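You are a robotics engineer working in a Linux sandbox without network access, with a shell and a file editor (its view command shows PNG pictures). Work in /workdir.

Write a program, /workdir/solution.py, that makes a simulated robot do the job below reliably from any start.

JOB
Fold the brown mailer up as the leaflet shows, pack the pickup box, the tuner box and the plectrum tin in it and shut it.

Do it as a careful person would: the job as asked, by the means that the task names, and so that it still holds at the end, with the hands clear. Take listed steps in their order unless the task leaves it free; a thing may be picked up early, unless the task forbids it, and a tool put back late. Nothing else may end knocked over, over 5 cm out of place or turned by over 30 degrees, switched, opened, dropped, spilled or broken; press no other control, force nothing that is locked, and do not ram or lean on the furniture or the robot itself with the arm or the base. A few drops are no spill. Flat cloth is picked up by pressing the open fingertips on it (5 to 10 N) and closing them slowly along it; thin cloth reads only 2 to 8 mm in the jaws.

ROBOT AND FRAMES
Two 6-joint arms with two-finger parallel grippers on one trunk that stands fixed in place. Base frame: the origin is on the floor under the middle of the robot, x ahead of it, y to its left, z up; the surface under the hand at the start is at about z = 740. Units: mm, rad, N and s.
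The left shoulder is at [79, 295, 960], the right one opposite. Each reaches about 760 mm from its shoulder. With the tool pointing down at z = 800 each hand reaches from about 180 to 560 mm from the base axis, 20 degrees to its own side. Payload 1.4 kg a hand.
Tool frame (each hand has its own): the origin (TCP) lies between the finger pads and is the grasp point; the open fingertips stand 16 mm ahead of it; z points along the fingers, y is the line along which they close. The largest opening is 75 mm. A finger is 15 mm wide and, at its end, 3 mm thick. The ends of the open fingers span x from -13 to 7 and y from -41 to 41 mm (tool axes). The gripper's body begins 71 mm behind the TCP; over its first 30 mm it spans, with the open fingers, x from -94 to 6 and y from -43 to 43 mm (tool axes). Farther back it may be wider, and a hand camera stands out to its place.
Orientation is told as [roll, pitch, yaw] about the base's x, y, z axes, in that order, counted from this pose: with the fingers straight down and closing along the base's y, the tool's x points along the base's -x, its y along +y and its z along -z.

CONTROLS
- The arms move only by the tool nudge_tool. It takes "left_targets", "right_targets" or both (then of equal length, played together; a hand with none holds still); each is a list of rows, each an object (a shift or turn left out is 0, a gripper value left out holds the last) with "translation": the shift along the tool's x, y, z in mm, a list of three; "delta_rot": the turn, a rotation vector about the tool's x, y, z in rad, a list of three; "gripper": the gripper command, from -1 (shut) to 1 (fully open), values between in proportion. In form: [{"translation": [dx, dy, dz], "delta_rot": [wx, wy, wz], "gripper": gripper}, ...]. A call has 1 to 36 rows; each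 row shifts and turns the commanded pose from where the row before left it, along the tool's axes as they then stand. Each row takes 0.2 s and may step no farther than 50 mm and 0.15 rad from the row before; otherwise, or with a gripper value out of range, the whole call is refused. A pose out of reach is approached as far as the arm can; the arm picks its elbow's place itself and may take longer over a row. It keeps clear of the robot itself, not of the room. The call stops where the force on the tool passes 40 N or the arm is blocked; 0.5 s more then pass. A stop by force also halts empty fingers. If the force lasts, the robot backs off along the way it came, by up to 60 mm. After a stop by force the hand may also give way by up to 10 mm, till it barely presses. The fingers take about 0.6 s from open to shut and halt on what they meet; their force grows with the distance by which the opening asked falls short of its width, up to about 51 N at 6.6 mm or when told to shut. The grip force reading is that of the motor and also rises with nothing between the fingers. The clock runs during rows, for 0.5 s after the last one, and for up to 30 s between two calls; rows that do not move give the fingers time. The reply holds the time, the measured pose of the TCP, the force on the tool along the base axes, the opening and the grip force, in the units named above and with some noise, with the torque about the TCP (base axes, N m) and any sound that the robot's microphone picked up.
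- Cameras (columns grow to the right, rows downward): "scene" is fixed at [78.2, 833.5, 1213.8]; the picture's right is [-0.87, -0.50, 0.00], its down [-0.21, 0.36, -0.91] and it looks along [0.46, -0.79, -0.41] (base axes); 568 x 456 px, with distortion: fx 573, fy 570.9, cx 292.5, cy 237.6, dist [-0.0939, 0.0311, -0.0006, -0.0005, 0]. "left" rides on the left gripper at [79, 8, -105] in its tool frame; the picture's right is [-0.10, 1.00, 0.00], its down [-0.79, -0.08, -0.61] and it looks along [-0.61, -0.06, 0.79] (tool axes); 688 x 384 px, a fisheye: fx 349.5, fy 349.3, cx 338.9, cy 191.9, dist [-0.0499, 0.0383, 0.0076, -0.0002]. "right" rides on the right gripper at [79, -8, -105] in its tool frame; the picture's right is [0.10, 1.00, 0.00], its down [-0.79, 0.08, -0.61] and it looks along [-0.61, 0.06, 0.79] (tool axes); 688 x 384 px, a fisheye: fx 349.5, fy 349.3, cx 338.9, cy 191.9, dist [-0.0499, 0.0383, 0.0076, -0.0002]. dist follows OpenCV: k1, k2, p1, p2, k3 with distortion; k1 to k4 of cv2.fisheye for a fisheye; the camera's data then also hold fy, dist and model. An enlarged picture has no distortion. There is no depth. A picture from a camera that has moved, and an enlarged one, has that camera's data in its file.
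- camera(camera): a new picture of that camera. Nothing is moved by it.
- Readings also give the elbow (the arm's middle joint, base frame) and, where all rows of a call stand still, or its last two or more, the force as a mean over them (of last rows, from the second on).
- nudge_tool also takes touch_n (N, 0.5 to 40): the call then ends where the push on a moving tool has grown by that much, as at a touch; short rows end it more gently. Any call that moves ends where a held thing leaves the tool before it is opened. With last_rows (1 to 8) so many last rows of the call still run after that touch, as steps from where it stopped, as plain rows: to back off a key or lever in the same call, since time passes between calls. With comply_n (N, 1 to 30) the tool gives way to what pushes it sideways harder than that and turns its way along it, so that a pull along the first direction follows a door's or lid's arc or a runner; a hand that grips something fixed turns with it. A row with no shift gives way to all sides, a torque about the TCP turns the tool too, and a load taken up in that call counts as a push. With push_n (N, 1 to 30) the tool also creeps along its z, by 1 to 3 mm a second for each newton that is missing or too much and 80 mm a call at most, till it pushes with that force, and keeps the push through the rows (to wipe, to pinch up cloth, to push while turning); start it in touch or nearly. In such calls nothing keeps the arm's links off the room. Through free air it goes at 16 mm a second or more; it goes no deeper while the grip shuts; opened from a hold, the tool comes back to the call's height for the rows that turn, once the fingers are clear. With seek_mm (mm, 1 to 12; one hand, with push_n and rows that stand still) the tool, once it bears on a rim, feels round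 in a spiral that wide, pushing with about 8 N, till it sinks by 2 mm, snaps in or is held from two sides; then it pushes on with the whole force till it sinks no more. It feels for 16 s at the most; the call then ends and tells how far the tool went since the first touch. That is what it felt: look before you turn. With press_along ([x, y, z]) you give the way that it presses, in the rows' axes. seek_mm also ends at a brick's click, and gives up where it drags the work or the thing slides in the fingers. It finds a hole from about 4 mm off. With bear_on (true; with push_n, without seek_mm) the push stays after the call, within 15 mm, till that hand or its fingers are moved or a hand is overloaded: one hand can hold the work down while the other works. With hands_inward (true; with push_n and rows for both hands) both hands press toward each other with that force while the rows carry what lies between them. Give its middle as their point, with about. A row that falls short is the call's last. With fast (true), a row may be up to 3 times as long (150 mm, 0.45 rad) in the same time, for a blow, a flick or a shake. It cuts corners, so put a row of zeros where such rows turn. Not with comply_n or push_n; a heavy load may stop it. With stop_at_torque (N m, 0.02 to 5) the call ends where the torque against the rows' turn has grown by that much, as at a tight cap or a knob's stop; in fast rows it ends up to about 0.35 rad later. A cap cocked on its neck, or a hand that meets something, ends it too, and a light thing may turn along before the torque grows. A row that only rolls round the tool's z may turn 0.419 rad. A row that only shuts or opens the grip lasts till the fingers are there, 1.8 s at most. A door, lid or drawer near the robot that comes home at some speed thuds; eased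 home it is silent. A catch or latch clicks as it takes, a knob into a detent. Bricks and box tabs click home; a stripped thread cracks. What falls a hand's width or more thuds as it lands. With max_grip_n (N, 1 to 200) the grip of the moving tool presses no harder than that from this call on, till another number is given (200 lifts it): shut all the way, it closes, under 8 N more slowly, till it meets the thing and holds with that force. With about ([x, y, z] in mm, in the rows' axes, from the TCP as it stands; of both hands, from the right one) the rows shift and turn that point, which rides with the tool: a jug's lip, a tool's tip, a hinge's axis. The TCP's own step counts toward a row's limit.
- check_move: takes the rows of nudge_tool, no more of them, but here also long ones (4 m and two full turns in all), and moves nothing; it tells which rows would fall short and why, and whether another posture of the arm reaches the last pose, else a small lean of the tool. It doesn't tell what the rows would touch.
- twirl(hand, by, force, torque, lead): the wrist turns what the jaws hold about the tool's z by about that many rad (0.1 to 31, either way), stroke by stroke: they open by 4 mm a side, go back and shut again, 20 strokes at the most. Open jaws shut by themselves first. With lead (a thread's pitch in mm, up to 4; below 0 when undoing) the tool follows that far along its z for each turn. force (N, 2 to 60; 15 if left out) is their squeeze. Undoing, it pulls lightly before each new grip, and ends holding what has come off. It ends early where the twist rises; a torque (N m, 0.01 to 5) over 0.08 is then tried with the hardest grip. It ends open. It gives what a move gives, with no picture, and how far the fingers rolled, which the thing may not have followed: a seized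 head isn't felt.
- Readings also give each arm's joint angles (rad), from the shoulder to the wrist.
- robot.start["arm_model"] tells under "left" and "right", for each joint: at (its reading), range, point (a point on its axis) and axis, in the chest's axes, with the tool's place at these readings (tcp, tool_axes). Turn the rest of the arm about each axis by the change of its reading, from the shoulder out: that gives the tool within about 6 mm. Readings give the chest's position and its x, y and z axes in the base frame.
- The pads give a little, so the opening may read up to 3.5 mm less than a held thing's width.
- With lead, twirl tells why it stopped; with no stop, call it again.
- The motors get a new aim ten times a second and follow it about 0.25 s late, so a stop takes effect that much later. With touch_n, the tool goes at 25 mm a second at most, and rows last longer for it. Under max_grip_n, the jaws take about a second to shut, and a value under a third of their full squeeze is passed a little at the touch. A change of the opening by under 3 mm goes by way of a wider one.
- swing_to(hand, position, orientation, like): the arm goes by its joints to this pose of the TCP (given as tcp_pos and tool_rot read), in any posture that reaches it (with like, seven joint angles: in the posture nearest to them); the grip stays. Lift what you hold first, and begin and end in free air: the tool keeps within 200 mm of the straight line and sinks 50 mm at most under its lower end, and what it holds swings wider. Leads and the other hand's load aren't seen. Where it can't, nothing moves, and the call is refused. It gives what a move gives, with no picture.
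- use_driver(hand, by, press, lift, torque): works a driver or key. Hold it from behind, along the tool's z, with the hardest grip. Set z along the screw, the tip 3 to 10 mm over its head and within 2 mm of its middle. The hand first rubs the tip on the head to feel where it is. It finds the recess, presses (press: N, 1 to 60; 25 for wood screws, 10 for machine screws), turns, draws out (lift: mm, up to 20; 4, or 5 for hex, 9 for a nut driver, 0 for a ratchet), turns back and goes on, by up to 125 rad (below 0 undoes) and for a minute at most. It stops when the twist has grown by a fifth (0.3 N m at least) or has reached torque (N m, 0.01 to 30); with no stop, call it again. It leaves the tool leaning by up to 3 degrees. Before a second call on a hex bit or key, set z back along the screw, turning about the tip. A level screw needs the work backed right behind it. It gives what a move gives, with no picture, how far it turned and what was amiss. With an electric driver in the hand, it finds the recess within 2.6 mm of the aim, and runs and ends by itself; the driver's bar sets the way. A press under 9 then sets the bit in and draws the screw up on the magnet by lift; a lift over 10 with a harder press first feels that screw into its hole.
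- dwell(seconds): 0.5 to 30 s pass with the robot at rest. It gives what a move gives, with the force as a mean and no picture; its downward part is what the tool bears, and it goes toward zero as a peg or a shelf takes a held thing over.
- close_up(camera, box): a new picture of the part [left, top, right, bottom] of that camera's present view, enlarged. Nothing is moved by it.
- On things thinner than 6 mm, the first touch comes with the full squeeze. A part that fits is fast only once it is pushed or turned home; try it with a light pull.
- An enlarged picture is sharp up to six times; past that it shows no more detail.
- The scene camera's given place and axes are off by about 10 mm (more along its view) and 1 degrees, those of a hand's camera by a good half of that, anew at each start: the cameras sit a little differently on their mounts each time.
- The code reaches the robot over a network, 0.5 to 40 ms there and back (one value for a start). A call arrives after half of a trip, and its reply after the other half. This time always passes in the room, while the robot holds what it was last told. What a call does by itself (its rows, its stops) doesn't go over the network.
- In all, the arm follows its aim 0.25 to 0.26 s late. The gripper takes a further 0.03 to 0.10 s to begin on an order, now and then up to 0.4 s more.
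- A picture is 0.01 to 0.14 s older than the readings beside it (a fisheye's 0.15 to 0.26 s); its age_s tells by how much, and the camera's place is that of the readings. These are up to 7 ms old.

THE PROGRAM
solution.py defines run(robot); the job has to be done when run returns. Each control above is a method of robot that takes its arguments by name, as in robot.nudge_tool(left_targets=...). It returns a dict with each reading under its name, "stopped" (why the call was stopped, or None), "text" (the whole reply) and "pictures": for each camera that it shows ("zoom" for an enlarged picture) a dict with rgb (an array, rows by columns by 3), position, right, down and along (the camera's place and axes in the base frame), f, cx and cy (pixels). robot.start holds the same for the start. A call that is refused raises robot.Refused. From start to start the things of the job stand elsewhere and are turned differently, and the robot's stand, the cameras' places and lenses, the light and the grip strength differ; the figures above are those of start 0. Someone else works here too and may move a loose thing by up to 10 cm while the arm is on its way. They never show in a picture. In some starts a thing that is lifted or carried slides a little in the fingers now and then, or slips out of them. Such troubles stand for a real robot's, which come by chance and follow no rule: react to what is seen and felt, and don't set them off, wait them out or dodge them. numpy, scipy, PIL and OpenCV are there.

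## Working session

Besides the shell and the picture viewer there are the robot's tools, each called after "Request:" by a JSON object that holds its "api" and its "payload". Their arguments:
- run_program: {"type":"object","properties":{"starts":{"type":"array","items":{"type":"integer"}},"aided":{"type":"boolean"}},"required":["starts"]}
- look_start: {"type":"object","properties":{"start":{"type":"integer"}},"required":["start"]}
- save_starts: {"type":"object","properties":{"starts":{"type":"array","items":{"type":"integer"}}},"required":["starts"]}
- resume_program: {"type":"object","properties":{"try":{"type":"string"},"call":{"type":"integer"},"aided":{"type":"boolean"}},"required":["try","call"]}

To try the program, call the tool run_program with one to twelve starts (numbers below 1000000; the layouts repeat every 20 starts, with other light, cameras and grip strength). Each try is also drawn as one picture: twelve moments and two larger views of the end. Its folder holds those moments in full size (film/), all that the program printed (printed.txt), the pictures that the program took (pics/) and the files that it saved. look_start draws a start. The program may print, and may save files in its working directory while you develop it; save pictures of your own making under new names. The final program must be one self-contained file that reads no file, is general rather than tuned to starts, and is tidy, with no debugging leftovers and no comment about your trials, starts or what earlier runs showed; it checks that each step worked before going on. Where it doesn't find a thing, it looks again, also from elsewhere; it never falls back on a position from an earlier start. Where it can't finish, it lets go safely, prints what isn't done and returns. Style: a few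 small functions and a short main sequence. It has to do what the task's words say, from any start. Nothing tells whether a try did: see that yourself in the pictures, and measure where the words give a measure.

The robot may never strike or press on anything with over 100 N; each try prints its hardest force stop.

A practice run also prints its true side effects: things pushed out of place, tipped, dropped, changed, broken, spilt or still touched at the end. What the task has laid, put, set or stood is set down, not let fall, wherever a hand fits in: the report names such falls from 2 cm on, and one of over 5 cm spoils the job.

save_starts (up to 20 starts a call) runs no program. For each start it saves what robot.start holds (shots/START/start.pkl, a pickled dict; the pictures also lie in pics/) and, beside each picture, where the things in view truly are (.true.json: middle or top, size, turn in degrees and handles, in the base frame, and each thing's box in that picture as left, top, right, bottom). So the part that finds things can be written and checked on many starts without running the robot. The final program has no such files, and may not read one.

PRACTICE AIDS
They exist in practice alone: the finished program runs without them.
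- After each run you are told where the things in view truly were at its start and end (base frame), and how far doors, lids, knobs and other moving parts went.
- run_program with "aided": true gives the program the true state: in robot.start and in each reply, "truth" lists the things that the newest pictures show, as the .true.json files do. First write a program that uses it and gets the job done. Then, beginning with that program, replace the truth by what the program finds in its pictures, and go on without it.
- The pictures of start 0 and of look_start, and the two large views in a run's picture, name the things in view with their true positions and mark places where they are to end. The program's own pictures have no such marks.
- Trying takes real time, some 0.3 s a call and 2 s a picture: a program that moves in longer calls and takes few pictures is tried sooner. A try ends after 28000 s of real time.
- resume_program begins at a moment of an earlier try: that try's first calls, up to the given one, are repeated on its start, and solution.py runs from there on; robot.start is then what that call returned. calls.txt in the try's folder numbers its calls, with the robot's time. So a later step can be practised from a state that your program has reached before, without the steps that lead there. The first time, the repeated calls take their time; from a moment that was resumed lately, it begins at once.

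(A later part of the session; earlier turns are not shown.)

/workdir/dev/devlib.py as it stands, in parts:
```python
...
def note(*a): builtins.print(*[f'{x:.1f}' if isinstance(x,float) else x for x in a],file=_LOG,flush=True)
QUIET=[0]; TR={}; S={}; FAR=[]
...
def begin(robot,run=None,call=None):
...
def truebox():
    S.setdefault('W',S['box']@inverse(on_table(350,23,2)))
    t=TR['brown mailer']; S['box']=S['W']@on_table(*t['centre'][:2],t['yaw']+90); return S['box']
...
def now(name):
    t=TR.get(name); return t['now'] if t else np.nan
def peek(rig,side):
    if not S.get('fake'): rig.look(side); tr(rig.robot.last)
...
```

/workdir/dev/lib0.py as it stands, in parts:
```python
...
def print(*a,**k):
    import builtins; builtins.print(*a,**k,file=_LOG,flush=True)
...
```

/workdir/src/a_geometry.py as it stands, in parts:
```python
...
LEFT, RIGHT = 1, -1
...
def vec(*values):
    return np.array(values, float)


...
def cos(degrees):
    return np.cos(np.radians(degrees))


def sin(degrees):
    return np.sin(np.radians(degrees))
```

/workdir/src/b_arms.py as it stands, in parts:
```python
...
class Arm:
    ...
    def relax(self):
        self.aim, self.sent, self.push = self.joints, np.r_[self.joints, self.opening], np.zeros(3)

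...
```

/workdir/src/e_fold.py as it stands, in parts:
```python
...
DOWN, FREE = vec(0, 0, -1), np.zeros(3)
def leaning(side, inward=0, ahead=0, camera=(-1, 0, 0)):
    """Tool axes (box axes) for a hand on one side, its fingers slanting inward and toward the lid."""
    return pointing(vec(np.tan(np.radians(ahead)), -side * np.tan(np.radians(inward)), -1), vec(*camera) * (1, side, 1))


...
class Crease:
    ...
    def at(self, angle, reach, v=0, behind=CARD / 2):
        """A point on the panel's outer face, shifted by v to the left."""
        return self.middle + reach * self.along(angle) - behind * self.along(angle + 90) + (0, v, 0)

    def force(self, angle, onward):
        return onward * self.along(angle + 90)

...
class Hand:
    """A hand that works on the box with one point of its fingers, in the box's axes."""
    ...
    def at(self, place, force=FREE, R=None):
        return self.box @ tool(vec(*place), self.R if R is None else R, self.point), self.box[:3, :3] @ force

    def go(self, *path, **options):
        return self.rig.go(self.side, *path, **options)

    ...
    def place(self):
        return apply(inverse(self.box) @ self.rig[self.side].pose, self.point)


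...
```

```bash
cd /workdir && cat src/c_views.py src/d_blank.py dev/devlib.py dev/mk.sh dev/e19.py dev/e21.py dev/fake.py dev/last.sh
```

```text
# ---------------------------------------------------------------- pictures

class View:
    """A picture with its camera's pose and its colour maps."""

    def __init__(self, picture, arm=None):
        self.picture, self.arm = picture, arm
        axes = np.stack([picture[k] for k in ('right', 'down', 'along')], 1)
        self.pose = self.given = frame(Rotation.from_matrix(axes).as_matrix(), picture['position'])
        if arm:
            self.joints = arm.joints
            self.pose = arm.true_camera(self.joints, self.given)
        log = np.log(cv2.GaussianBlur(picture['rgb'].astype('f4') + 4, (0, 0), .8))
        self.warmth = (log[..., 0] + log[..., 1]) / 2 - log[..., 2]
        self.redness = log[..., 0] - log[..., 1]
        self.light = log.mean(2)

    def pixels(self, points, pose=None):
        p = self.picture
        x, y, z = np.moveaxis(apply(inverse(self.pose if pose is None else pose), points), -1, 0)
        k = p.get('dist')
        if p.get('model') == 'fisheye':
            r = np.hypot(x, y) + 1e-9
            t = np.minimum(np.arctan2(r, z), 1.4)
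            scale = t * np.polyval([k[3], k[2], k[1], k[0], 1], t * t) / r
            x, y = x * scale, y * scale
        else:
            x, y = np.clip([x, y] / np.maximum(z, 1e-3), -2, 2)
            if p.get('model') == 'radial':
                r = x * x + y * y
                scale = np.polyval([k[4], k[1], k[0], 1], r)
                x, y = (x * scale + 2 * k[2] * x * y + k[3] * (r + 2 * x * x),
                        y * scale + 2 * k[3] * x * y + k[2] * (r + 2 * y * y))
        return np.stack([p['cx'] + p['f'] * x, p['cy'] + p.get('fy', p['f']) * y], -1)

    def sample(self, image, points, pose=None):
        """An image's values where the points show; NaN outside it."""
        px = self.pixels(points, pose).astype('f4')
        values = cv2.remap(image, px.reshape(len(px), -1, 2), None, cv2.INTER_LINEAR, borderValue=np.nan)
        return values.reshape(px.shape[:-1])

    def browns(self):
        """Warmth and light where card or wood shows, NaN elsewhere."""
        ground = grid(np.arange(230, 520, 4), np.arange(-200, 240, 4), TABLE)
        warmth, redness = self.sample(self.warmth, ground), self.sample(self.redness, ground)
        brown = warmth > np.nanpercentile(warmth, 85) - .35
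        mask = (abs(self.warmth - np.median(warmth[brown]) - .04) < .22) & (abs(self.redness - np.median(redness[brown])) < .12)
        mask = cv2.erode(mask.astype('u1'), np.ones((5, 5))) > 0
        return [np.where(mask, image, np.nan).astype('f4') for image in (self.warmth, self.light)]


def grid(xs, ys, z):
    return np.stack(np.meshgrid(xs, ys, z, indexing='ij'), -1)[:, :, 0].astype(float)


# ---------------------------------------------------------------- the flat blank

OUTLINE = [(-119, 12), (-119, 85), (-117, 87), (-115.5, 109), (-101, 132), (-58.5, 132), (-54.5, 128), (-52.5, 133),
           (-52.5, 156), (-48.3, 157), (-45.5, 229), (45.5, 229), (48.3, 157), (52.5, 156), (52.5, 133), (54.5, 128),
           (58.5, 132), (101, 132), (115.5, 109), (117, 87), (123, 80), (127.5, 97), (140.5, 115), (163, 135.5),
           (191, 135.5), (211, 77.5), (218.9, 77.5), (221, 72.3), (263, 72.3), (275, 66), (280.5, 55), (280.5, 0)]
CREASES = [((-51.5, 0), (-51.5, 80)), ((51.5, 0), (51.5, 80)), ((119.3, 0), (119.3, 72)), ((218.9, 0), (218.9, 68)),
           ((-48, 88), (-16, 88)), ((48, 88), (16, 88)), ((60, 85), (112, 85)), ((-60, 85), (-112, 85)),
           ((128, 77.1), (205, 77.1))]
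STEP_FILTER = vec(-1, -1, -1, -1, -1, -.5, 0, .5, 1, 1, 1, 1, 1) / 5.5
LINE_FILTER = vec(1, 1, .6, 0, -.6, -1.2, -1.6, -1.2, -.6, 0, .6, 1, 1) / 5.2


def along(segments, spacing=6):
    """Points spread along segments of the blank's left half and of its mirror image, and their normals."""
    points, normals = [], []
    for a, b in np.array(list(segments), float):
        count = int(np.linalg.norm(b - a) // spacing)
        for k in range(count):
            points.append([*a + (b - a) * (k + .5) / count, 3])
            normals.append(np.cross((0, 0, 1), [*unit(b - a), 0]))
    return [np.vstack([half, np.multiply(half, [1, -1, 1])]) for half in (points, normals)]


EDGE_POINTS, EDGE_NORMALS = along(zip(OUTLINE, OUTLINE[1:]))
CREASE_POINTS, CREASE_NORMALS = along(CREASES)


def search_blank(view):
    """Likely places (x, y, yaw) of the flat blank, best first: its outline is less warm than the wood."""
    xs, ys = np.arange(-150, 900, 4), np.arange(-520, 540, 4)
    top = view.sample(view.browns()[0], grid(xs, ys, TABLE + 3))
    slopes = [cv2.GaussianBlur(np.nan_to_num(np.clip(g, -.03, .03)), (0, 0), 1.3) for g in np.gradient(top)]
    found = []
    for yaw in range(-51, 52, 3):
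        R = turn((0, 0, 1), yaw)
        cells = np.round(EDGE_POINTS @ R.T / 4).astype(int)
        score = sum(n[0] * slopes[0][82 + i:166 + i, 76 + j:188 + j] + n[1] * slopes[1][82 + i:166 + i, 76 + j:188 + j]
                    for (i, j, _), n in zip(cells, EDGE_NORMALS @ R.T))
        i, j = np.unravel_index(score.argmax(), score.shape)
        found.append((score[i, j], xs[82 + i], ys[76 + j], yaw))
    return [place[1:] for place in sorted(found, reverse=True)[:3]]


def fit_blank(view, box, reaches=(16, 12, 8, 5, 3, 3)):
    """The camera's pose in the box's axes, from the blank's edges and creases, and how many points agree."""
    warmth, light = view.browns()
    points, normals = np.vstack([EDGE_POINTS, CREASE_POINTS]), np.vstack([EDGE_NORMALS, CREASE_NORMALS])
    tangents, is_edge = np.cross((0, 0, 1), normals), np.arange(len(points)) < len(EDGE_POINTS)
    guess, x = inverse(box) @ view.pose, np.zeros(6)
    for reach in reaches:
        pose, across = guess @ offset(x), np.arange(-reach - 3, reach + 3.1, .5)
        strips = (points[:, None, None] + normals[:, None, None] * across[:, None, None]
                  + tangents[:, None, None] * vec(-2, 0, 2)[:, None])
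        windows = [np.lib.stride_tricks.sliding_window_view(view.sample(image, strips, pose).mean(2), 13, 1)
                   for image in (warmth, light)]
        shifts, good = peaks(np.where(is_edge[:, None], windows[0] @ STEP_FILTER, windows[1] @ LINE_FILTER), .015)
        if good.sum() < 30:
            return pose, 0
        seen = (points + normals * (shifts / 2 - reach)[:, None])[good]
        px = view.pixels(seen, pose)
        way = (view.pixels(seen + tangents[good], pose) - px)[:, ::-1] * [-1, 1]
        way /= np.linalg.norm(way, axis=1)[:, None]
        fit = least_squares(lambda x: np.r_[((view.pixels(points[good], guess @ offset(x)) - px) * way).sum(1),
                                            x / vec(40, 40, 40, .15, .15, .15)],
                            x, loss='cauchy', f_scale=reach / 5, x_scale=vec(1, 1, 1, .003, .003, .003))
        x = fit.x
    return guess @ offset(x), int((abs(fit.fun[:-6]) < 1).sum())


def peaks(responses, least):
    """Where each row peaks, between its samples, and whether that peak can be trusted."""
    rows, filled = np.arange(len(responses)), np.nan_to_num(responses)
    best = filled.argmax(1)
    k = np.clip(best, 1, filled.shape[1] - 2)
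    before, top, after = filled[rows, k - 1], filled[rows, k], filled[rows, k + 1]
    good = (np.isfinite(responses).mean(1) > .7) & (top > least) & (k == best)
    return k + (before - after) / np.minimum(before + after - 2 * top, -1e-6) / 2, good


def flat_place(T):
    return vec(*T[:2, 3], np.degrees(np.arctan2(T[1, 0], T[0, 0])))


def sight_blank(view, guess=None):
    """The camera's pose in the box's axes, or None if the flat blank is not made out."""
    pose, agreeing = fit_blank(view, guess) if guess is not None else (None, 0)
    if agreeing < 170:
        pose, agreeing = max((fit_blank(view, on_table(*place)) for place in search_blank(view)), key=lambda f: f[1])
    note('sight', agreeing)
    return pose if agreeing >= 170 else None


def adjust(rig, sights, box):
    """Fit both arms' errors and the blank's place to all sights; gives the blank's frame and each sight's miss."""
    def misses(x):
        errors, box = {LEFT: x[:18], RIGHT: x[18:36]}, on_table(*x[36:])
        moves = [inverse(box @ seen) @ view.arm.true_camera(view.joints, view.given, errors[view.arm.side])
                 for view, seen in sights]
        return np.array([np.r_[apply(T, (0, 0, 200)) - (0, 0, 200), 150 * rotvec(T[:3, :3])] for T in moves]) * 2

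    spread = np.tile(Arm.SPREAD, 2)
    x = np.r_[rig[LEFT].errors, rig[RIGHT].errors, flat_place(box)]
    x = least_squares(lambda x: np.r_[misses(x).ravel(), x[:36] / spread], x, loss='soft_l1', f_scale=2,
                      x_scale=np.r_[spread, 10, 10, 2], ftol=1e-4).x
    rig[LEFT].errors, rig[RIGHT].errors = x[:18], x[18:36]
    return on_table(*x[36:]), np.linalg.norm(misses(x), axis=1) / 2


def parked(side):
    return frame(pointing((0, 0, -1), (-1, 0, 0)), (300, 300 * side, 985)), 75


def survey_poses(side, box):
    """Varied poses from which a hand's camera sees the middle of the blank."""
    target = apply(box, (40, 0, 0))
    for ahead, inward, roll, distance in ((0, 5, 0, 200), (-12, 10, -35, 150), (-5, 40, 0, 170), (25, 30, 30, 170),
                                          (20, 35, 90, 170), (0, 5, 70, 130), (30, -5, 10, 130)):
        R = turn((1, 0, 0), -side * inward) @ turn((0, 1, 0), -ahead) @ turn((0, 0, 1), -side * roll) @ parked(side)[0][:3, :3]
        T = tool(target, R, vec(15, 0, 0) + distance * vec(-.25, 0, .97))
        T[:3, 3] = np.maximum(T[:3, 3], (285, -np.inf, TABLE + 85))
        yield T


def calibrate(rig):
    """Look at the flat blank from many sides, learn the arms' errors from it and give its frame."""
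    rig.move({side: [parked(side)] for side in NAME})
    sights, box = [], None
    for side in NAME:
        overview = frame(pointing((0, -.1 * side, -1), (-1, 0, 0)), (340, 70 * side, 965))
        rig.go(side, overview, rest=1)
        view = rig.look(side)
        seen = sight_blank(view)
        if seen is not None:
            sights.append((view, seen))
            box = adjust(rig, sights, view.pose @ inverse(seen))[0]
        for T in survey_poses(side, box):
            if rig[side].reaches(T) and rig.go(side, T, rest=1):
                view = rig.look(side)
                seen = sight_blank(view, box)
                if seen is not None:
                    sights.append((view, seen))
        box, misses = adjust(rig, sights, box)
        note('cal', flat_place(box), misses, np.degrees(rig[side].errors[:6]), rig[side].errors[6:9], rig[side].errors[12:15])
        rig.go(side, parked(side))
    return box


# ---------------------------------------------------------------- DEV
import pickle, builtins, os
from PIL import Image
np.set_printoptions(precision=1,suppress=True,linewidth=200)
_LOG=open('log.txt','w')
def note(*a): builtins.print(*[f'{x:.1f}' if isinstance(x,float) else x for x in a],file=_LOG,flush=True)
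QUIET=[0]; TR={}; S={}; FAR=[]
def far(*a): FAR.append(a)
def short(k): return ''.join(w[0] for w in k.split())
def tr(r):
    T={t['name'].replace('brown mailer ',''):t for t in r.get('truth',[])}; TR.update(T)
    out=[]
    for k,t in T.items():
        if 'now' in t and abs(t['now']-S.get(('ang',k),0))>1.5: S['ang',k]=t['now']; out.append(f"{short(k)}={t['now']:.0f}")
        if k in('brown mailer','pickup box','tuner box','plectrum tin'):
            s=f"{short(k)}@{t['centre'][0]:.0f},{t['centre'][1]:.0f},{t['centre'][2]:.0f},{t['yaw']+90:.0f},{t['tilt']}"
            if s!=S.get(('pos',k)): S['pos',k]=s; out.append(s)
    return ' '.join(out)
class Spy:
    def __init__(s,robot): s._r=robot; s.start=robot.start; s.Refused=robot.Refused; s.n=0
    def __getattr__(s,k):
        def f(**kw):
            r=s.last=getattr(s._r,k)(**kw); s.n+=1
            if r.get('stopped') and 'left the tool' in r['stopped']: note(f'   [{s.n}] left the tool')
            return r
        return f
_move=Rig.move
def move(s,paths,tag='',**k):
    err=None
    try: ok=_move(s,paths,**k)
    except Failed as e: ok=False; err=e
    r=s.reply; f=lambda a:','.join(f'{x:.0f}' for x in a); B=S.get('box',np.eye(4))
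    t=tr(r); snd=[l for l in r['text'].split('\n') if 'sound' in l or 'heard' in l]
    if tag or (t and not QUIET[0]) or not ok or snd:
        note(f'[{s.robot.n}]{tag}',*[f"{NAME[h][0]}:{f(apply(inverse(B)@s[h].pose,TIP))} e{f(B[:3,:3].T@(s[h].pose-s[h].goal)[:3,3])} F{f(B[:3,:3].T@s[h].force)} w{s[h].width:.0f}" for h in paths],*snd,t)
    if FAR: note('   FAR',len(FAR),*max(FAR,key=lambda a:a[2])); FAR.clear()
    if not ok: note('   STOP',r['stopped'],[l for l in r['text'].split('\n') if not l.startswith(('left_','right_','chest','time_s')) and 'joints allow' not in l])
    S['hist'][s.robot.n]=dict(arms={h:(a.errors,a.aim,a.opening,a.sent,a.push) for h,a in s.arms.items()},S={k:v for k,v in S.items() if k not in('hist','rig')},TR=dict(TR),t=r['time_s'])
    pickle.dump(S['hist'],open('hist.pkl','wb'))
    if err: raise err
    return ok
Rig.move=move
def begin(robot,run=None,call=None):
    rig=S['rig']=Rig(Spy(robot)); S['hist']={}
    if run:
        H=pickle.load(open(f'/workdir/runs/{run}/hist.pkl','rb')); n=max(k for k in H if k<=call); h=H[n]
        for sd,a in rig.arms.items(): v=h['arms'][sd]; a.errors,a.aim,a.opening,a.sent,a.push=v if len(v)>3 else (*v,v[1],np.zeros(3)); a.sent=np.r_[a.sent[:6],a.opening]
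        S.update(h['S']); TR.update(h['TR']); rig.robot.n=call; S['hist']={k:v for k,v in H.items() if k<=n}; note('resumed',n)
    else:
        S['scene']=robot.start['pictures']['scene']; tr(robot.start)
        S['box']=calibrate(rig); t=TR.get('brown mailer')
        if t: S['W']=S['box']@inverse(on_table(*t['centre'][:2],t['yaw']+90))
        rig.go(LEFT,75,tag='calibrated')
    return rig
def truebox():
    S.setdefault('W',S['box']@inverse(on_table(350,23,2)))
    t=TR['brown mailer']; S['box']=S['W']@on_table(*t['centre'][:2],t['yaw']+90); return S['box']
def shot(rig,name,X=(0,0,50),half=170):
    if S.get('fake'): return
    v=View(S['scene']); X=apply(S['box'],X); c=v.pixels(X); h=half*v.picture['f']/apply(inverse(v.pose),X)[2]; H,W=v.light.shape
    r=rig.robot.close_up(camera='scene',box=[int(x) for x in(max(0,c[0]-h*1.25),max(0,c[1]-h),min(W,c[0]+h*1.25),min(H,c[1]+h))])
    im=r['pictures']['zoom']['rgb']; im=np.clip((im/255.)**.8*255*1.15,0,255).astype('u1')
    Image.fromarray(im).save(f's{rig.robot.n:03d}_{name}.png'); t=tr(r)
    if t: note(f'[{rig.robot.n}]pic {name}',t)
    return View(r['pictures']['zoom'])
def hand(rig,side,name):
    if S.get('fake'): return
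    v=rig.look(side); Image.fromarray(v.picture['rgb']).save(f's{rig.robot.n:03d}_{name}.png'); t=tr(rig.robot.last)
    if t: note(f'[{rig.robot.n}]pic {name}',t)
    return v
def now(name):
    t=TR.get(name); return t['now'] if t else np.nan
def peek(rig,side):
    if not S.get('fake'): rig.look(side); tr(rig.robot.last)
def tipshot(rig,side,name,c=None,half=22):
    if S.get('fake'): return
    if c is None:
        v=rig.look(side); c=v.pixels(apply(rig[side].pose,S['tip']))
    r=rig.robot.close_up(camera=NAME[side],box=[int(x) for x in(c[0]-half*1.8,c[1]-half,c[0]+half*1.8,c[1]+half)]); tr(r)
    Image.fromarray(r['pictures']['zoom']['rgb']).save(f's{rig.robot.n:03d}_{name}.png'); return c
def canreach(rig,side,T):
    """ask the controller about a straight move from the present aim"""
    a=rig[side]; q,miss=a.joints_for(T)
    if miss>2: return f'ik{miss:.0f}'
    step=inverse(a.chain(a.sent[:6])[0])@a.chain(q)[0]
    t=rig.robot.check_move(**{NAME[side]+'_targets':[{'translation':step[:3,3].tolist(),'delta_rot':rotvec(step[:3,:3]).tolist()}]})['text']
    import re
    m=re.search(r'row \d+: ([^\n;.]*)',t)
    return m.group(1)[-28:] if m else 'ok'

def guarded(f):
    def run(robot):
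        try: f(robot)
        except Failed as e: note('FAILED',str(e)[:80]); shot(S.pop('rig'),'failed',(0,0,70),190)
    return run
#!/bin/bash
cd /workdir; cat src/[a-y]_*.py dev/devlib.py dev/$1.py > solution.py; python3 -m py_compile solution.py
@guarded
def run(robot):
    rig=begin(robot,'043_start4',160); B=truebox(); s=RIGHT
    rig[LEFT].relax(); rig.go(LEFT,20*DOWN,step=10,tag='H')
    h=Hand(rig,s,B,leaning(s,0,28)); QUIET[0]=1
    def ang(t):
        peek(rig,LEFT); r=rig.reply; a=[now('right '+k) for k in('outer wall','wall top','inner wall')]
        tab=88+68*cos(a[0])+7*cos(a[0]+a[1])+69*cos(sum(a)),1.5+68*sin(a[0])+7*sin(a[0]+a[1])+69*sin(sum(a))
        note(t,vec(*a),'tab',vec(*tab),'N',r['right_grasp_force'],'w',rig[s].width,'tip',h.place.round(),'F',rig[s].force.round(),now('front wall'),now('back wall'))
    p=h.place; ang('start')
    h.go(7.5,rest=2); ang('sq7.5')
    for f in (8,16,24): h.go(f*DOWN,step=3); ang(f'down{f}')
    h.go(FREE,14,h.at(p+(0,0,12)),step=8); ang('open')
    h.go(6,rest=2); ang('sq6')
    p=h.place
    for a in (-8,-16,-24,0,8,16):
        h.go(h.at(p,6*DOWN,leaning(s,a,28)),step=4); ang(f'lean{a}')
    h.go(h.at(p),20); ang('open')
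    h.go(40,h.at((-45, s * 85, 110)), step=20); ang('off')
@guarded
def run(robot):
    rig=begin(robot,'046_start4',71); B=truebox(); s=RIGHT
    fold_front(rig,s,B); B=truebox()
    for s in (LEFT,RIGHT):
        stand_by(rig,s,B)
        H=hold_open(rig,-s,B)
        for wall in (FRONT,BACK):
            fold_ear(rig,s,B,wall); B=truebox()
        stand_by(rig,s,B); let_up(rig,H)
    shot(rig,'ears',(0,0,50),130); B=truebox()
    H=hold_down(rig,-s,B,(6,-s*34),inward=30,ahead=16)
    right_walls(rig,s,B); shot(rig,'up',(0,0,50),130); B=truebox()
    stand_by(rig,s,B)
    fold_side(rig,s,B)
"""fake.py run call : dry run of solution.py with perfect arms from a resumed state"""
import sys,pickle,os,numpy as np
run,call=sys.argv[1],int(sys.argv[2]); os.makedirs('/tmp/fk',exist_ok=True); os.chdir('/tmp/fk')
G={}; exec(compile(open('/workdir/solution.py').read(),'solution.py','exec'),G)
H=pickle.load(open(f'/workdir/runs/{run}/hist.pkl','rb')); h=H[call]
st=pickle.load(open(f"/workdir/shots/{int(run.split('start')[1])%20}/start.pkl",'rb'))
class Fake:
    Refused=ValueError
    def __init__(s):
        s.arms={sd:G['Arm'](sd,st) for sd in(1,-1)}; s.t=h['t']
        for sd,a in s.arms.items(): v=h['arms'][sd]; a.joints=v[3][:6] if len(v)>3 else v[1]; a.width=v[2]
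        s.start={**st,**s.reply()}
    def reply(s):
        r={'stopped':None,'text':'','time_s':s.t}
        for a in s.arms.values():
            T=a.chain(a.joints)[0]; n=a.name; q=np.zeros(7); q[a.JOINTS]=a.joints
            r.update({n+'_tcp_pos':T[:3,3],n+'_tool_rot':G['Rotation'].from_matrix(T[:3,:3]*[-1,1,-1]).as_euler('xyz'),n+'_joint angles':q,n+'_grip_width':a.width,n+'_ft_force':[0,0,0],n+'_grasp_force':0})
        return r
    def dwell(s,seconds): return s.reply()
    def nudge_tool(s,**k):
        for a in s.arms.values():
            for row in k.get(a.name+'_targets',[]):
                t,w=np.array(row['translation']),np.array(row.get('delta_rot',[0,0,0]))
                assert np.linalg.norm(t)<=50 and np.linalg.norm(w)<=.15,row
                a.joints=a.solve(a.chain(a.joints)[0]@G['offset'](np.r_[t,w]),a.joints)[0]
                if "gripper" in row: a.width=max(2,(row["gripper"]+1)*37.5)
        s.t+=1; return s.reply()
G['S']['fake']=1
try: G['run'](Fake())
finally:
    L=open('log.txt').read().split('\n')
    for i,l in enumerate(L):
        if 'FAR' in l: print(L[i-1][:50],l)
    print('dry run done',L[-2][:30])
#!/bin/bash
# last.sh cols width glob [n-th last]
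cd /workdir; d=$(ls -d runs/*|sort -V|tail -${4:-1}|head -1); echo $d; cat $d/log.txt 2>/dev/null| cut -c1-200|tail -${TAIL:-200}; python3 dev/sheet.py /tmp/g.png $1 $2 $(ls -v $d/$3)
```

```bash
cd /workdir && ls runs/051* runs/049* runs/049*/pics | head -80; ls start0/pics; cat runs/051*/printed.txt | tail -30
```

```text
runs/049_start4:
calls.txt
film
film.png
hist.pkl
log.txt
pics
printed.txt
s134_ears.png
s144_up.png
s159_s90.png
s163_roll.png
s167_roll.png
s173_squeeze.png
s175_side.png
solution.py

runs/049_start4/pics:
099_right.json
099_right.png
112_left.json
112_left.png
124_left.json
124_left.png
142_right.json
142_right.png
153_right.json
153_right.png
166_zoom.json
166_zoom.png
177_zoom.json
177_zoom.png
180_right.json
180_right.png
193_zoom.json
193_zoom.png
198_zoom.json
198_zoom.png
202_zoom.json
202_zoom.png
208_zoom.json
208_zoom.png
210_zoom.json
210_zoom.png

runs/051_start4:
calls.txt
film
film.png
hist.pkl
log.txt
pics
printed.txt
solution.py
000_left.json
000_left.png
000_right.json
000_right.png
000_scene.json
000_scene.png
```

```bash
cd /workdir && cat runs/051_start4/log.txt | cut -c1-220; tail -50 runs/049_start4/log.txt | cut -c1-220; cat shots/4/pics/000_scene.true.json | python3 -c "
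import json,sys
d=json.load(sys.stdin)
for t in (d if isinstance(d,list) else d.get('things',d)): print(t)
"
```

```text
resumed 160
[161]H l:-36,32,5 e-2,5,-4 F1,0,21 w0 bm@389,47,741,2,0
start [ 89.7  67.  108.5] tab [76.2  3.5] N 3.0 w 12.5 tip [ -6. -84.  31.] F [ 1. -0. -0.] 57.9 62.9
sq7.5 [ 89.9  66.6 113.3] tab [81.5  3.3] N 23.7 w 8.5 tip [ -6. -86.  31.] F [-0. -1.  1.] 58.3 62.9
down8 [ 89.9  66.5 113.5] tab [81.6  3.3] N 23.1 w 8.5 tip [ -7. -86.  30.] F [-0. -0.  7.] 58.8 62.9
down16 [ 89.9  66.4 113.6] tab [81.6  3.3] N 23.7 w 8.5 tip [-10. -86.  28.] F [ 1.  1. 15.] 59.0 62.9
down24 [ 90.   66.7 113.2] tab [81.5  3.3] N 23.7 w 8.8 tip [-14. -87.  25.] F [-1. -1. 21.] 59.0 62.9
open [ 89.5  62.3 110.4] tab [73.1  4.4] N 1.6 w 14.0 tip [ -7. -85.  39.] F [-2. -2. -1.] 59.1 62.9
sq6 [ 90.3  65.7 114.1] tab [81.4  3.3] N 28.3 w 8.9 tip [ -7. -87.  39.] F [-0. -1. -0.] 59.1 62.9
lean-8 [ 90.5  67.2 112.8] tab [81.5  3.2] N 34.8 w 9.7 tip [ -9. -86.  37.] F [-4. -7.  3.] 59.2 63.0
lean-16 [ 90.5  67.6 112.3] tab [81.4  3.1] N 38.7 w 10.3 tip [ -9. -85.  38.] F [-2. -8.  3.] 59.2 63.0
lean-24 [ 90.5  67.6 112.3] tab [81.4  3.1] N 38.9 w 10.3 tip [ -9. -85.  38.] F [-1. -7.  3.] 59.2 63.0
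lean0 [ 89.9  52.9 120.2] tab [74.1  5.2] N 54.0 w 12.8 tip [ -9. -85.  40.] F [2. 9. 5.] 59.2 62.9
lean8 [ 89.9  41.  124.5] tab [66.1  8. ] N 57.9 w 16.8 tip [ -9. -85.  40.] F [ 2. 10.  4.] 59.2 62.9
lean16 [ 89.9  29.8 128.7] tab [59.2 11.4] N 57.7 w 20.0 tip [ -8. -85.  41.] F [ 0.  9. 10.] 59.2 62.9
open [ 89.1  46.1 114.6] tab [60.3  9.7] N 1.1 w 20.6 tip [-10. -90.  44.] F [-1.  2.  0.] 59.3 62.9
off [51.1 39.5 74.9] tab [63.8 78.7] N 0.0 w 40.2 tip [ -52. -109.  108.] F [ 0. -0.  2.] 59.3 62.9
[97]e10 l:54,118,36 e1,0,3 F2,0,2 w0 lbe=13 bw=81
[98]e40 l:41,113,38 e5,1,3 F3,1,-0 w0 lbe=33
[99]e70 l:27,101,38 e2,1,2 F3,3,-1 w0 lbe=70
[100]e100 l:24,82,40 e-2,-1,0 F-0,2,-1 w0 lbe=105 bw=77
[101]e125 l:41,68,47 e6,-1,5 F-4,1,1 w0 lbe=129 bw=63 l=-2
[102]e142 l:53,61,44 e8,-0,4 F-3,1,2 w0 lbe=144 bw=55
[104]off l:38,168,70 e-0,-0,-1 F2,-1,-0 w0 bw=63 lbe=87
[110]hold l:-1,34,5 e-1,2,1 F-0,1,22 w56 
[113]e10 r:-50,-118,37 e3,0,4 F-2,0,-0 w0 rfe=11 fw=88
[114]e40 r:-39,-114,36 e-3,-1,1 F-3,-1,0 w0 rfe=31
[115]e70 r:-29,-101,37 e-4,-1,1 F-1,-2,0 w0 rfe=68
[116]e100 r:-27,-82,41 e-2,1,1 F-2,-2,0 w0 rfe=106 fw=76
[117]e125 r:-40,-67,42 e-4,2,0 F2,-1,-1 w0 bm@382,52,741,2,0 rfe=133 fw=66
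[118]e142 r:-59,-58,40 e-14,3,-0 F1,1,-1 w0 rfe=158 fw=57
[120]off r:-41,-168,69 e-2,0,-1 F1,0,-3 w0 fw=66 rfe=95
[121] r:85,-115,37 e2,3,6 F-4,-1,2 w0 rbe=-6
[123]e10 r:56,-116,38 e3,2,4 F4,1,-1 w0 rbe=16 bw=79
[124]e40 r:43,-111,39 e7,1,4 F3,-1,-0 w0 rbe=38
[125]e70 r:24,-100,37 e-1,0,1 F4,-1,-2 w0 rbe=74
[126]e100 r:24,-84,40 e-1,-1,-0 F-1,-2,0 w0 rbe=100 bw=76 rlw=31
[127]e125 r:38,-72,43 e3,-3,1 F-1,-3,1 w0 rbe=121 bw=63 rlw=51
[128]e142 r:52,-66,42 e7,-5,1 F2,-3,-1 w0 rbe=137 rlw=60 bw=54
[130]off r:36,-166,69 e-3,2,-2 F0,-0,-1 w0 bw=69 rlw=33 rbe=82
[136]hold l:4,38,3 e-4,7,-1 F-1,1,22 w0 
[138]back r:55,-67,58 e0,-1,0 F3,-2,0 w0 bw=93
[139]off r:79,-191,98 e-1,-1,-3 F4,0,-2 w0 bw=85
[142]front r:-58,-63,45 e-4,-1,-1 F-3,-1,1 w0 fw=92
[143]off r:-88,-151,82 e0,-1,-0 F0,2,-1 w0 fw=82
[149]in r:-28,-218,11 e-0,3,2 F1,-7,1 w25 
[150]pried r:-30,-163,98 e-2,10,6 F1,0,-1 w25 riw=2 rwt=12
[151]let r:-27,-224,17 e1,3,3 F0,-0,-1 w25 
[152] r:-27,-183,59 e1,-3,-2 F1,-0,-1 w25 riw=8 rwt=24 row=13
[153]pinch r:-27,-189,54 e-1,-1,-0 F-1,-0,-0 w2 bm@382,53,741,2,0 row=14
[154]carried r:-25,-126,109 e1,-5,-0 F-4,-2,-1 w2 bm@383,52,741,2,0 bw=81 rlw=38 row=57
[155]released r:-25,-124,152 e1,-3,-1 F1,1,-0 w30 rlw=33
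[156]under r:-25,-187,27 e1,-2,2 F1,-1,1 w0 riw=4 rwt=15 row=21
[157]s60 r:-24,-121,53 e2,0,2 F2,-2,-2 w0 row=60
[158]s90 r:-25,-95,61 e1,-3,-1 F0,-3,-2 w0 rwt=-16 riw=-4 row=86 bw=74 rbe=88 rlw=52
[160]r0 r:-11,-95,108 e-5,-5,-9 F-1,-0,-3 w0 bm@383,53,741,2,0 riw=4 rwt=5 bw=67 rlw=35
[161]r30 r:-3,-78,113 e1,1,4 F2,-1,0 w30 riw=11 rwt=19 row=91 rbe=92
[162]r60 r:-3,-69,100 e1,6,4 F-2,-2,2 w60 riw=16 rwt=43 rfe=100 rbe=94
[164]r90 r:-3,-70,76 e2,1,1 F0,0,1 w68 rwt=74 rfe=95 row=89 rbe=89
[165]r110 r:-4,-69,63 e1,-0,5 F1,1,4 w62 rwt=78 riw=29 rfe=98 row=87
[166]r130 r:-4,-69,47 e0,-0,4 F-2,-2,2 w47 riw=52 rfe=89
[168]r150 r:-2,-77,35 e2,-4,4 F0,2,2 w34 riw=69 row=89 rwt=82
[169]r165 r:-2,-81,29 e3,-2,4 F0,1,1 w22 riw=84
   [170] left the tool
[171]r178 r:-1,-83,28 e3,3,6 F1,-0,-1 w16 bm@384,52,741,2,0 riw=99 rwt=74
[172]squeeze r:-2,-86,28 e3,1,6 F0,-1,3 w8 riw=112 rwt=68
[174]off r:-45,-89,106 e0,-4,-3 F2,1,-2 w30 riw=62 rwt=44 row=51 rbe=82
{'name': 'brown mailer', 'centre': [350.0, 23.0, 741.0], 'size': [176.0, 103.0, 3.0], 'yaw': -88.0, 'tilt': 0, 'foot_top_z': [740.0, 743.0], 'box': [177, 291, 292, 349]}
{'name': 'pickup box', 'centre': [485.0, 279.0, 749.0], 'size': [90.0, 44.0, 18.0], 'yaw': 94.0, 'tilt': 0, 'foot_top_z': [740.0, 758.0], 'box': [232, 243, 274, 266]}
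{'name': 'brown mailer inside', 'top': [354.0, 23.0, 743.0], 'size': [132.0, 76.0], 'yaw': -88.0}
{'name': 'tuner box', 'centre': [460.0, -209.0, 748.0], 'size': [64.0, 46.0, 17.0], 'yaw': -97.0, 'tilt': 0, 'foot_top_z': [740.0, 757.0], 'box': [361, 346, 424, 390]}
{'name': 'plectrum tin', 'centre': [578.0, -170.0, 748.0], 'size': [59.0, 39.0, 16.0], 'yaw': 2.0, 'tilt': 0, 'foot_top_z': [740.0, 756.0], 'box': [424, 322, 476, 351]}
{'name': 'brown mailer right inner wall', 'centre': [355.0, -173.0, 741.0], 'handles': [[356.0, -199.0, 741.0]], 'moves': 'turns', 'axis': [-1.0, -0.03, 0.0], 'pivot': [354.0, -140.0, 741.0], 'now': -0.0, 'shut_open': [90.0, 0.0], 'box': [244, 356, 346, 402]}
{'name': 'brown mailer right wall top', 'centre': [354.0, -137.0, 741.0], 'moves': 'turns', 'axis': [-1.0, -0.03, 0.0], 'pivot': [354.0, -133.0, 741.0], 'now': -0.0, 'shut_open': [90.0, 0.0], 'box': [241, 354, 318, 375]}
{'name': 'brown mailer right outer wall', 'centre': [353.0, -99.0, 741.0], 'moves': 'turns', 'axis': [-1.0, -0.03, 0.0], 'pivot': [352.0, -65.0, 741.0], 'now': -0.0, 'shut_open': [90.0, 0.0], 'box': [218, 333, 319, 373]}
{'name': 'red plug', 'centre': [383.0, -325.0, 747.0], 'size': [14.0, 14.0, 66.0], 'yaw': -90.0, 'tilt': 90, 'foot_top_z': [740.0, 754.0], 'box': [362, 428, 425, 454]}
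{'name': 'brown mailer right front ear', 'centre': [269.0, -87.0, 741.0], 'handles': [[273.0, -103.0, 741.0]], 'moves': 'turns', 'axis': [-1.0, -0.03, 0.0], 'pivot': [266.0, -64.0, 741.0], 'now': -0.0, 'shut_open': [90.0, 0.0], 'box': [165, 346, 227, 373]}
{'name': 'brown mailer right back ear', 'centre': [437.0, -82.0, 741.0], 'handles': [[434.0, -99.0, 741.0]], 'moves': 'turns', 'axis': [-1.0, -0.03, 0.0], 'pivot': [438.0, -59.0, 741.0], 'now': 0.0, 'shut_open': [90.0, 0.0], 'box': [293, 324, 342, 347]}
{'name': 'brown mailer left front ear', 'centre': [263.0, 128.0, 741.0], 'handles': [[266.0, 145.0, 741.0]], 'moves': 'turns', 'axis': [1.0, 0.03, 0.0], 'pivot': [261.0, 106.0, 741.0], 'now': -0.0, 'shut_open': [90.0, 0.0], 'box': [131, 292, 175, 309]}
{'name': 'red patch lead', 'centre': [284.0, -355.0, 743.0], 'corners': [[236.0, -335.0, 742.0], [237.0, -381.0, 742.0], [352.0, -385.0, 747.0], [352.0, -325.0, 747.0]], 'top_z': 748.0, 'box': [271, 446, 366, 481]}
{'name': 'brown mailer front wall', 'centre': [265.0, 21.0, 741.0], 'moves': 'turns', 'axis': [-0.03, 1.0, 0.0], 'pivot': [298.0, 22.0, 741.0], 'now': 0.0, 'shut_open': [90.0, 0.0], 'box': [132, 301, 217, 359]}
{'name': 'red plug', 'centre': [383.0, -385.0, 747.0], 'size': [14.0, 14.0, 66.0], 'yaw': -90.0, 'tilt': 90, 'foot_top_z': [740.0, 754.0], 'box': [411, 464, 469, 480]}
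{'name': 'brown mailer left outer wall', 'centre': [346.0, 146.0, 741.0], 'moves': 'turns', 'axis': [1.0, 0.03, 0.0], 'pivot': [347.0, 111.0, 741.0], 'now': -0.0, 'shut_open': [90.0, 0.0], 'box': [165, 278, 241, 302]}
```

View /workdir/runs/049_start4/s173_squeeze.png

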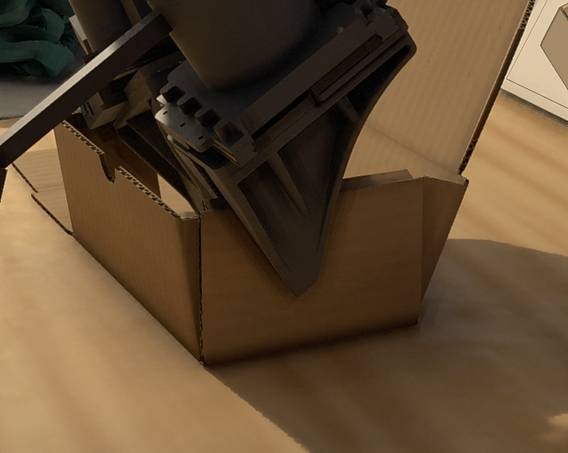

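View /workdir/start0/pics/000_scene.png

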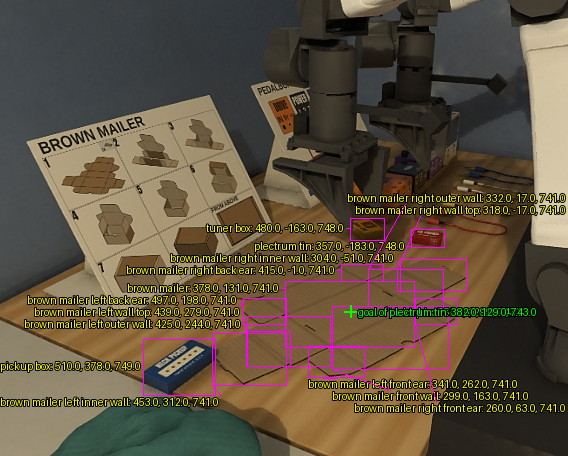

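```bash
cd /workdir && cat runs/050_start4/log.txt | cut -c1-200; echo; cat runs/044_start4/log.txt | cut -c1-200; sed -n '/^def run/,$p' runs/050_start4/solution.py | tail -25; tail -12 runs/051_start4/printed.txt; tail -5 runs/051_start4/calls.txt | cut -c1-200
```

```text
resumed 160
[163]up r:-10,-85,37 e-4,-1,-9 F1,-1,-5 w12 bm@386,45,744,1,1
[164]sq5 r:-10,-87,38 e-4,-2,-9 F1,0,-3 w9 bm@386,45,744,1,2 riw=114 rwt=66
4.3
[167]down7.0 r:-16,-89,30 e-6,-2,-5 F-1,-1,4 w9 bm@381,43,741,2,0 fw=59
3.8
[168]down14 r:-32,-97,10 e-15,-8,-16 F1,0,6 w9 bm@372,36,741,2,0
4.2
[171]free r:-29,-96,11 e3,1,1 F2,2,0 w9 bm@372,36,742,2,0
[172]sq10 r:-29,-96,11 e4,0,1 F0,-0,1 w8 
34.5
[175]down12.0 r:-30,-97,8 e-1,-0,1 F-1,0,13 w8 bm@372,36,741,2,0 riw=113 rwt=67
34.9
[176]down24 r:-33,-97,7 e-3,-0,2 F-0,0,16 w8 bm@372,36,742,2,0
   STOP None ["right hand out of reach, approached as far as the arm can: row 5 (row 5: the arm would meet the robot's body; short by 6.0 mm and 0.017 rad)"]
35.0
[179]free r:-26,-94,15 e6,3,8 F-0,-1,-3 w8 bm@374,38,744,2,2
[180]open r:-18,-88,24 e14,8,16 F-1,-3,-1 w20 bm@378,40,744,5,2 riw=106 rwt=62
[183]off r:-35,-79,128 e9,5,17 F0,-0,-0 w40 bm@378,38,741,5,0 riw=67 rfe=75 rwt=40 row=50 rbe=72

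resumed 160
[161]sq9 r:-6,-84,32 e0,0,0 F1,1,-0 w12 bm@389,47,741,2,0 riw=109 rwt=66
   STOP stopped in row 1 (right hand): the held thing left the tool; the commanded pose is now the measured one ['stopped in row 1 (right hand): the held thing left the tool; the commanded pose is now
2.4
[163]sq6 r:-6,-84,31 e0,-0,-0 F0,-0,0 w8 bm@390,48,742,2,0 riw=113
32.1
[165]sq3 r:-6,-84,31 e0,-0,-0 F-1,0,1 w8 bm@390,49,742,2,0 fw=58
31.8
[168]down4 r:-6,-84,31 e0,-1,-1 F1,2,4 w8 bm@390,48,742,2,0
[169]down8 r:-7,-84,30 e-1,-1,-2 F1,1,8 w8 
[170]down14 r:-9,-84,29 e-3,-0,-3 F2,1,13 w8 
[171]down20 r:-12,-85,27 e-5,-1,-5 F2,1,19 w8 
[174]free r:-6,-83,31 e0,0,-0 F1,0,1 w8 
[175]open r:-6,-83,32 e1,1,0 F0,-1,0 w30 bm@389,41,741,3,0 riw=96 rwt=59
[177]off r:-45,-85,107 e0,-0,-3 F3,1,-0 w30 bm@381,42,741,-2,0 riw=68 rfe=75 rwt=40 row=50 rbe=72
def run(robot):
    rig=begin(robot,'043_start4',160); B=truebox(); s=RIGHT
    h=Hand(rig,s,B,leaning(s,0,28))
    def foot(n):
        v=rig.look(LEFT); c=v.pixels(apply(B,(0,s*80,10)))
        tipshot(rig,LEFT,n,c,45)
    foot('a')
    p=h.place; h.go(h.at(p+(0,0,15)),step=8,tag='up')
    for n,f in ((5,14),(10,24)):
        h.go(0,max_grip_n=n,tag=f'sq{n}'); note(rig.reply['right_grasp_force']); foot('sq')
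        for k in (.5,1): h.go(h.at(h.place+(0,0,-3),f*k*DOWN),step=3,tag=f'down{f*k}'); note(rig.reply['right_grasp_force'])
        foot('down')
        h.go(h.at(h.place),tag='free')
    h.go(20,tag='open')
    foot('open')
    h.go(40,h.at((-45, s * 85, 110)), step=20, tag='off')
    shot(rig,'side',(0,0,50),130)
186 268.3 s camera
187 269.7 s nudge_tool
188 269.7 s camera
189 271.8 s nudge_tool
190 271.9 s camera
```

```bash
cd /workdir
cat > dev/e22.py <<'E'
@guarded
def run(robot):
    rig=begin(robot,'043_start4',160); B=truebox(); s=RIGHT
    rig[LEFT].relax(); rig.go(LEFT,20*DOWN,step=10,tag='H')
    h=Hand(rig,s,B,leaning(s,0,28)); QUIET[0]=1; peek(rig,LEFT)
    def ang(t):
        r=rig.reply; a=[now('right '+k) for k in('outer wall','wall top','inner wall')]
        tab=88+68*cos(a[0])+7*cos(a[0]+a[1])+69*cos(sum(a)),1.5+68*sin(a[0])+7*sin(a[0]+a[1])+69*sin(sum(a))
        note(t,vec(*a),'tab %.2f %.2f'%tab,'N',r['right_grasp_force'],'w',rig[s].width,'tip',h.place.round(),'F',rig[s].force.round())
    p=h.place; h.go(h.at(p)); ang('start')
    for o in (10.5,10,9.6,9.2):
        h.go(16,rest=1); h.go(h.at(p)); h.go(o,rest=3); ang(f'sq{o}')
        for a in (-5,-10,-15):
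            h.go(h.at(p-(0,0,4),2*DOWN,leaning(s,a,28)),step=2); ang(f'  lean{a}')
    h.go(h.at(p),20); ang('open')
E
dev/mk.sh e22 && python3 dev/fake.py 043_start4 160
```

```text
dry run done open [ 89.7  68.3 107.1] tab 7
```

Request:
{"api": "resume_program", "payload": {"try": "043_start4", "call": 160, "aided": true}}

```text
start 4: the program ran to its end; ended at 293 s after 31 calls; force stops 0; side effects: parts mailer is still touched; parts mailer right inner is still touched; picture: runs/052_start4/film.png
truly, at the start (base frame, mm): brown mailer middle [350.0, 23.0, 741.0], turned -88.0 degrees; pickup box middle [485.0, 279.0, 749.0], turned 94.0 degrees; brown mailer inside top [354.0, 23.0, 743.0], turned -88.0 degrees; tuner box middle [460.0, -209.0, 748.0], turned -97.0 degrees; plectrum tin middle [578.0, -170.0, 748.0], turned 2.0 degrees; brown mailer right inner wall middle [355.0, -173.0, 741.0], turned to -0.0 degrees (shut 90.0, open 0.0); brown mailer right wall top middle [354.0, -137.0, 741.0], turned to -0.0 degrees (shut 90.0, open 0.0); brown mailer right outer wall middle [353.0, -99.0, 741.0], turned to -0.0 degrees (shut 90.0, open 0.0); red plug middle [383.0, -325.0, 747.0], turned -90.0 degrees; brown mailer right front ear middle [269.0, -87.0, 741.0], turned to -0.0 degrees (shut 90.0, open 0.0); brown mailer right back ear middle [437.0, -82.0, 741.0], turned to 0.0 degrees (shut 90.0, open 0.0); brown mailer left front ear middle [263.0, 128.0, 741.0], turned to -0.0 degrees (shut 90.0, open 0.0); red patch lead middle [284.0, -355.0, 743.0]; brown mailer front wall middle [265.0, 21.0, 741.0], turned to 0.0 degrees (shut 90.0, open 0.0); red plug middle [383.0, -385.0, 747.0], turned -90.0 degrees;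 brown mailer left outer wall middle [346.0, 146.0, 741.0], turned to -0.0 degrees (shut 90.0, open 0.0)
truly, at the end (base frame, mm): brown mailer middle [389.0, 49.0, 741.0], turned -88.0 degrees; brown mailer inside top [393.0, 50.0, 743.0], turned -88.0 degrees; tuner box middle [460.0, -209.0, 748.0], turned -98.0 degrees; plectrum tin middle [578.0, -170.0, 748.0], turned 2.0 degrees; brown mailer right inner wall middle [393.0, -27.0, 780.0], turned to 109.0 degrees (shut 90.0, open 0.0); brown mailer right outer wall middle [393.0, -39.0, 776.0], turned to 89.2 degrees (shut 90.0, open 0.0); brown mailer right front ear middle [345.0, -38.0, 781.0], turned to 89.0 degrees (shut 90.0, open 0.0); brown mailer right wall top middle [393.0, -37.0, 811.0], turned to 60.6 degrees (shut 90.0, open 0.0); brown mailer front wall middle [321.0, 47.0, 770.0], turned to 59.3 degrees (shut 90.0, open 0.0); brown mailer right back ear middle [439.0, -34.0, 781.0], turned to 89.1 degrees (shut 90.0, open 0.0); brown mailer left front ear middle [317.0, 154.0, 769.0], turned to -1.2 degrees (shut 90.0, open 0.0); brown mailer left outer wall middle [384.0, 172.0, 742.0], turned to 0.3 degrees (shut 90.0, open 0.0); brown mailer back wall middle [457.0, 52.0, 772.0], turned to 62.6 degrees (shut 90.0, open 0.0); brown mailer left back ear middle [452.0, 160.0, 770.0], turned to -0.8 degrees (shut 90.0, open 0.0); brown mailer left wall top middle [383.0, 209.0, 742.0], turned to -0.1 degrees (shut 90.0, open 0.0); brown mailer right lid wing middle [489.0, -46.0, 851.0], turned to 28.0 degrees (shut 90.0, open 0.0)
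truly, parts that move: brown mailer right inner wall turns from 90 (shut) to 0 (open) degrees: -0 at the start, -0 to 115 on the way, 109 at the end; brown mailer right wall top turns from 90 (shut) to 0 (open) degrees: -0 at the start, -0 to 67.2 on the way, 60.6 at the end; brown mailer right outer wall turns from 90 (shut) to 0 (open) degrees: -0 at the start, -0 to 90.5 on the way, 89.2 at the end; brown mailer right front ear turns from 90 (shut) to 0 (open) degrees: -0 at the start, -0 to 90.2 on the way, 89 at the end; brown mailer right back ear turns from 90 (shut) to 0 (open) degrees: 0 at the start, 0 to 90.2 on the way, 89.1 at the end; brown mailer left front ear turns from 90 (shut) to 0 (open) degrees: -0 at the start, -1.3 to -0 on the way, -1.2 at the end; brown mailer front wall turns from 90 (shut) to 0 (open) degrees: 0 at the start, 0 to 59.3 on the way, 59.3 at the end; brown mailer left outer wall turns from 90 (shut) to 0 (open) degrees: -0 at the start, -0 to 0.6 on the way, 0.3 at the end
```

```bash
cd /workdir && cat $(ls -d runs/*|sort -V|tail -1)/log.txt | cut -c1-200
```

```text
resumed 160
[161]H l:-35,32,5 e-2,5,-4 F1,0,21 w0 bm@389,47,741,2,0
start [ 89.7  67.  108.8] tab 76.51 3.48 N 2.4 w 12.4 tip [ -6. -85.  31.] F [-3. -2. -0.]
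sq10.5 [ 90.   64.2 113.9] tab 79.41 3.58 N 1.8 w 10.4 tip [ -6. -86.  31.] F [-1. -1.  2.]
  lean-5 [ 90.4  64.8 115. ] tab 81.41 3.43 N 3.2 w 10.7 tip [ -6. -86.  29.] F [-3. -3.  2.]
  lean-10 [ 90.4  64.8 115. ] tab 81.41 3.43 N 10.8 w 12.0 tip [ -7. -86.  29.] F [-3. -6.  1.]
  lean-15 [ 90.4  64.8 115. ] tab 81.41 3.43 N 10.8 w 12.0 tip [ -7. -86.  29.] F [-2. -6.  2.]
sq10 [ 89.8  65.8 113.4] tab 80.66 3.40 N 7.5 w 10.4 tip [ -7. -87.  29.] F [ 1.  1. -1.]
   [173] left the tool
  lean-5 [ 90.4  66.4 113.5] tab 81.45 3.26 N 6.1 w 10.2 tip [ -8. -86.  28.] F [-2. -2.  3.]
  lean-10 [ 90.5  66.4 113.4] tab 81.33 3.24 N 14.0 w 11.3 tip [ -9. -87.  28.] F [-3. -5.  1.]
  lean-15 [ 90.5  66.4 113.4] tab 81.33 3.24 N 13.8 w 11.3 tip [ -9. -87.  28.] F [-3. -5.  2.]
sq9.6 [ 89.6  67.1 112.5] tab 81.08 3.27 N 27.6 w 10.2 tip [ -7. -86.  28.] F [ 1.  4. -0.]
   [180] left the tool
  lean-5 [ 90.4  66.8 113.1] tab 81.43 3.21 N 9.9 w 9.8 tip [ -9. -85.  28.] F [-3. -3.  2.]
  lean-10 [ 90.5  66.2 113.7] tab 81.46 3.27 N 29.9 w 10.4 tip [ -9. -85.  29.] F [-4. -7.  3.]
  lean-15 [ 90.5  66.2 113.7] tab 81.46 3.27 N 30.3 w 10.4 tip [ -9. -85.  29.] F [-3. -7.  2.]
sq9.2 [ 89.7  65.9 113.6] tab 81.02 3.40 N 24.0 w 10.1 tip [ -9. -85.  30.] F [1. 4. 0.]
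   [187] left the tool
  lean-5 [ 90.3  65.2 114.6] tab 81.39 3.40 N 5.5 w 9.9 tip [-10. -83.  28.] F [-0.  1.  2.]
  lean-10 [ 90.4  65.  114.8] tab 81.40 3.41 N 17.4 w 10.6 tip [-10. -84.  28.] F [-2. -5.  2.]
  lean-15 [ 90.4  65.  114.8] tab 81.40 3.41 N 16.5 w 10.6 tip [-10. -83.  28.] F [-3. -5.  1.]
open [ 89.2  60.6 109. ] tab 69.50 5.33 N 0.7 w 19.8 tip [ -8. -83.  31.] F [1. 3. 0.]
```

```bash
cd /workdir && ls runs/050_start4/*.png; cat dev/sheet.py; python3 dev/sheet.py /tmp/g.png 2 688 $(ls -v runs/050_start4/s*.png | head -4)
```

```text
runs/050_start4/film.png
runs/050_start4/s162_a.png
runs/050_start4/s166_sq.png
runs/050_start4/s170_down.png
runs/050_start4/s174_sq.png
runs/050_start4/s178_down.png
runs/050_start4/s182_open.png
runs/050_start4/s184_side.png
import sys,glob,numpy as np
from PIL import Image,ImageDraw
# sheet.py out cols width files...
out,cols,w=sys.argv[1],int(sys.argv[2]),int(sys.argv[3])
ims=[]
for f in sys.argv[4:]:
    im=Image.open(f).convert('RGB'); im=im.resize((w,int(im.height*w/im.width)),Image.LANCZOS)
    a=np.array(im)/255.; g=np.log(0.45)/np.log(np.clip(np.median(a),0.05,0.45)); im=Image.fromarray((255*a**g).astype('uint8'))
    ImageDraw.Draw(im).text((3,3),f.split('/')[-1][:-4],fill=(255,255,0)); ims.append(im)
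h=max(i.height for i in ims); rows=-(-len(ims)//cols)
S=Image.new('RGB',(cols*w,rows*h))
for k,im in enumerate(ims): S.paste(im,(k%cols*w,k//cols*h))
S.save(out)
```

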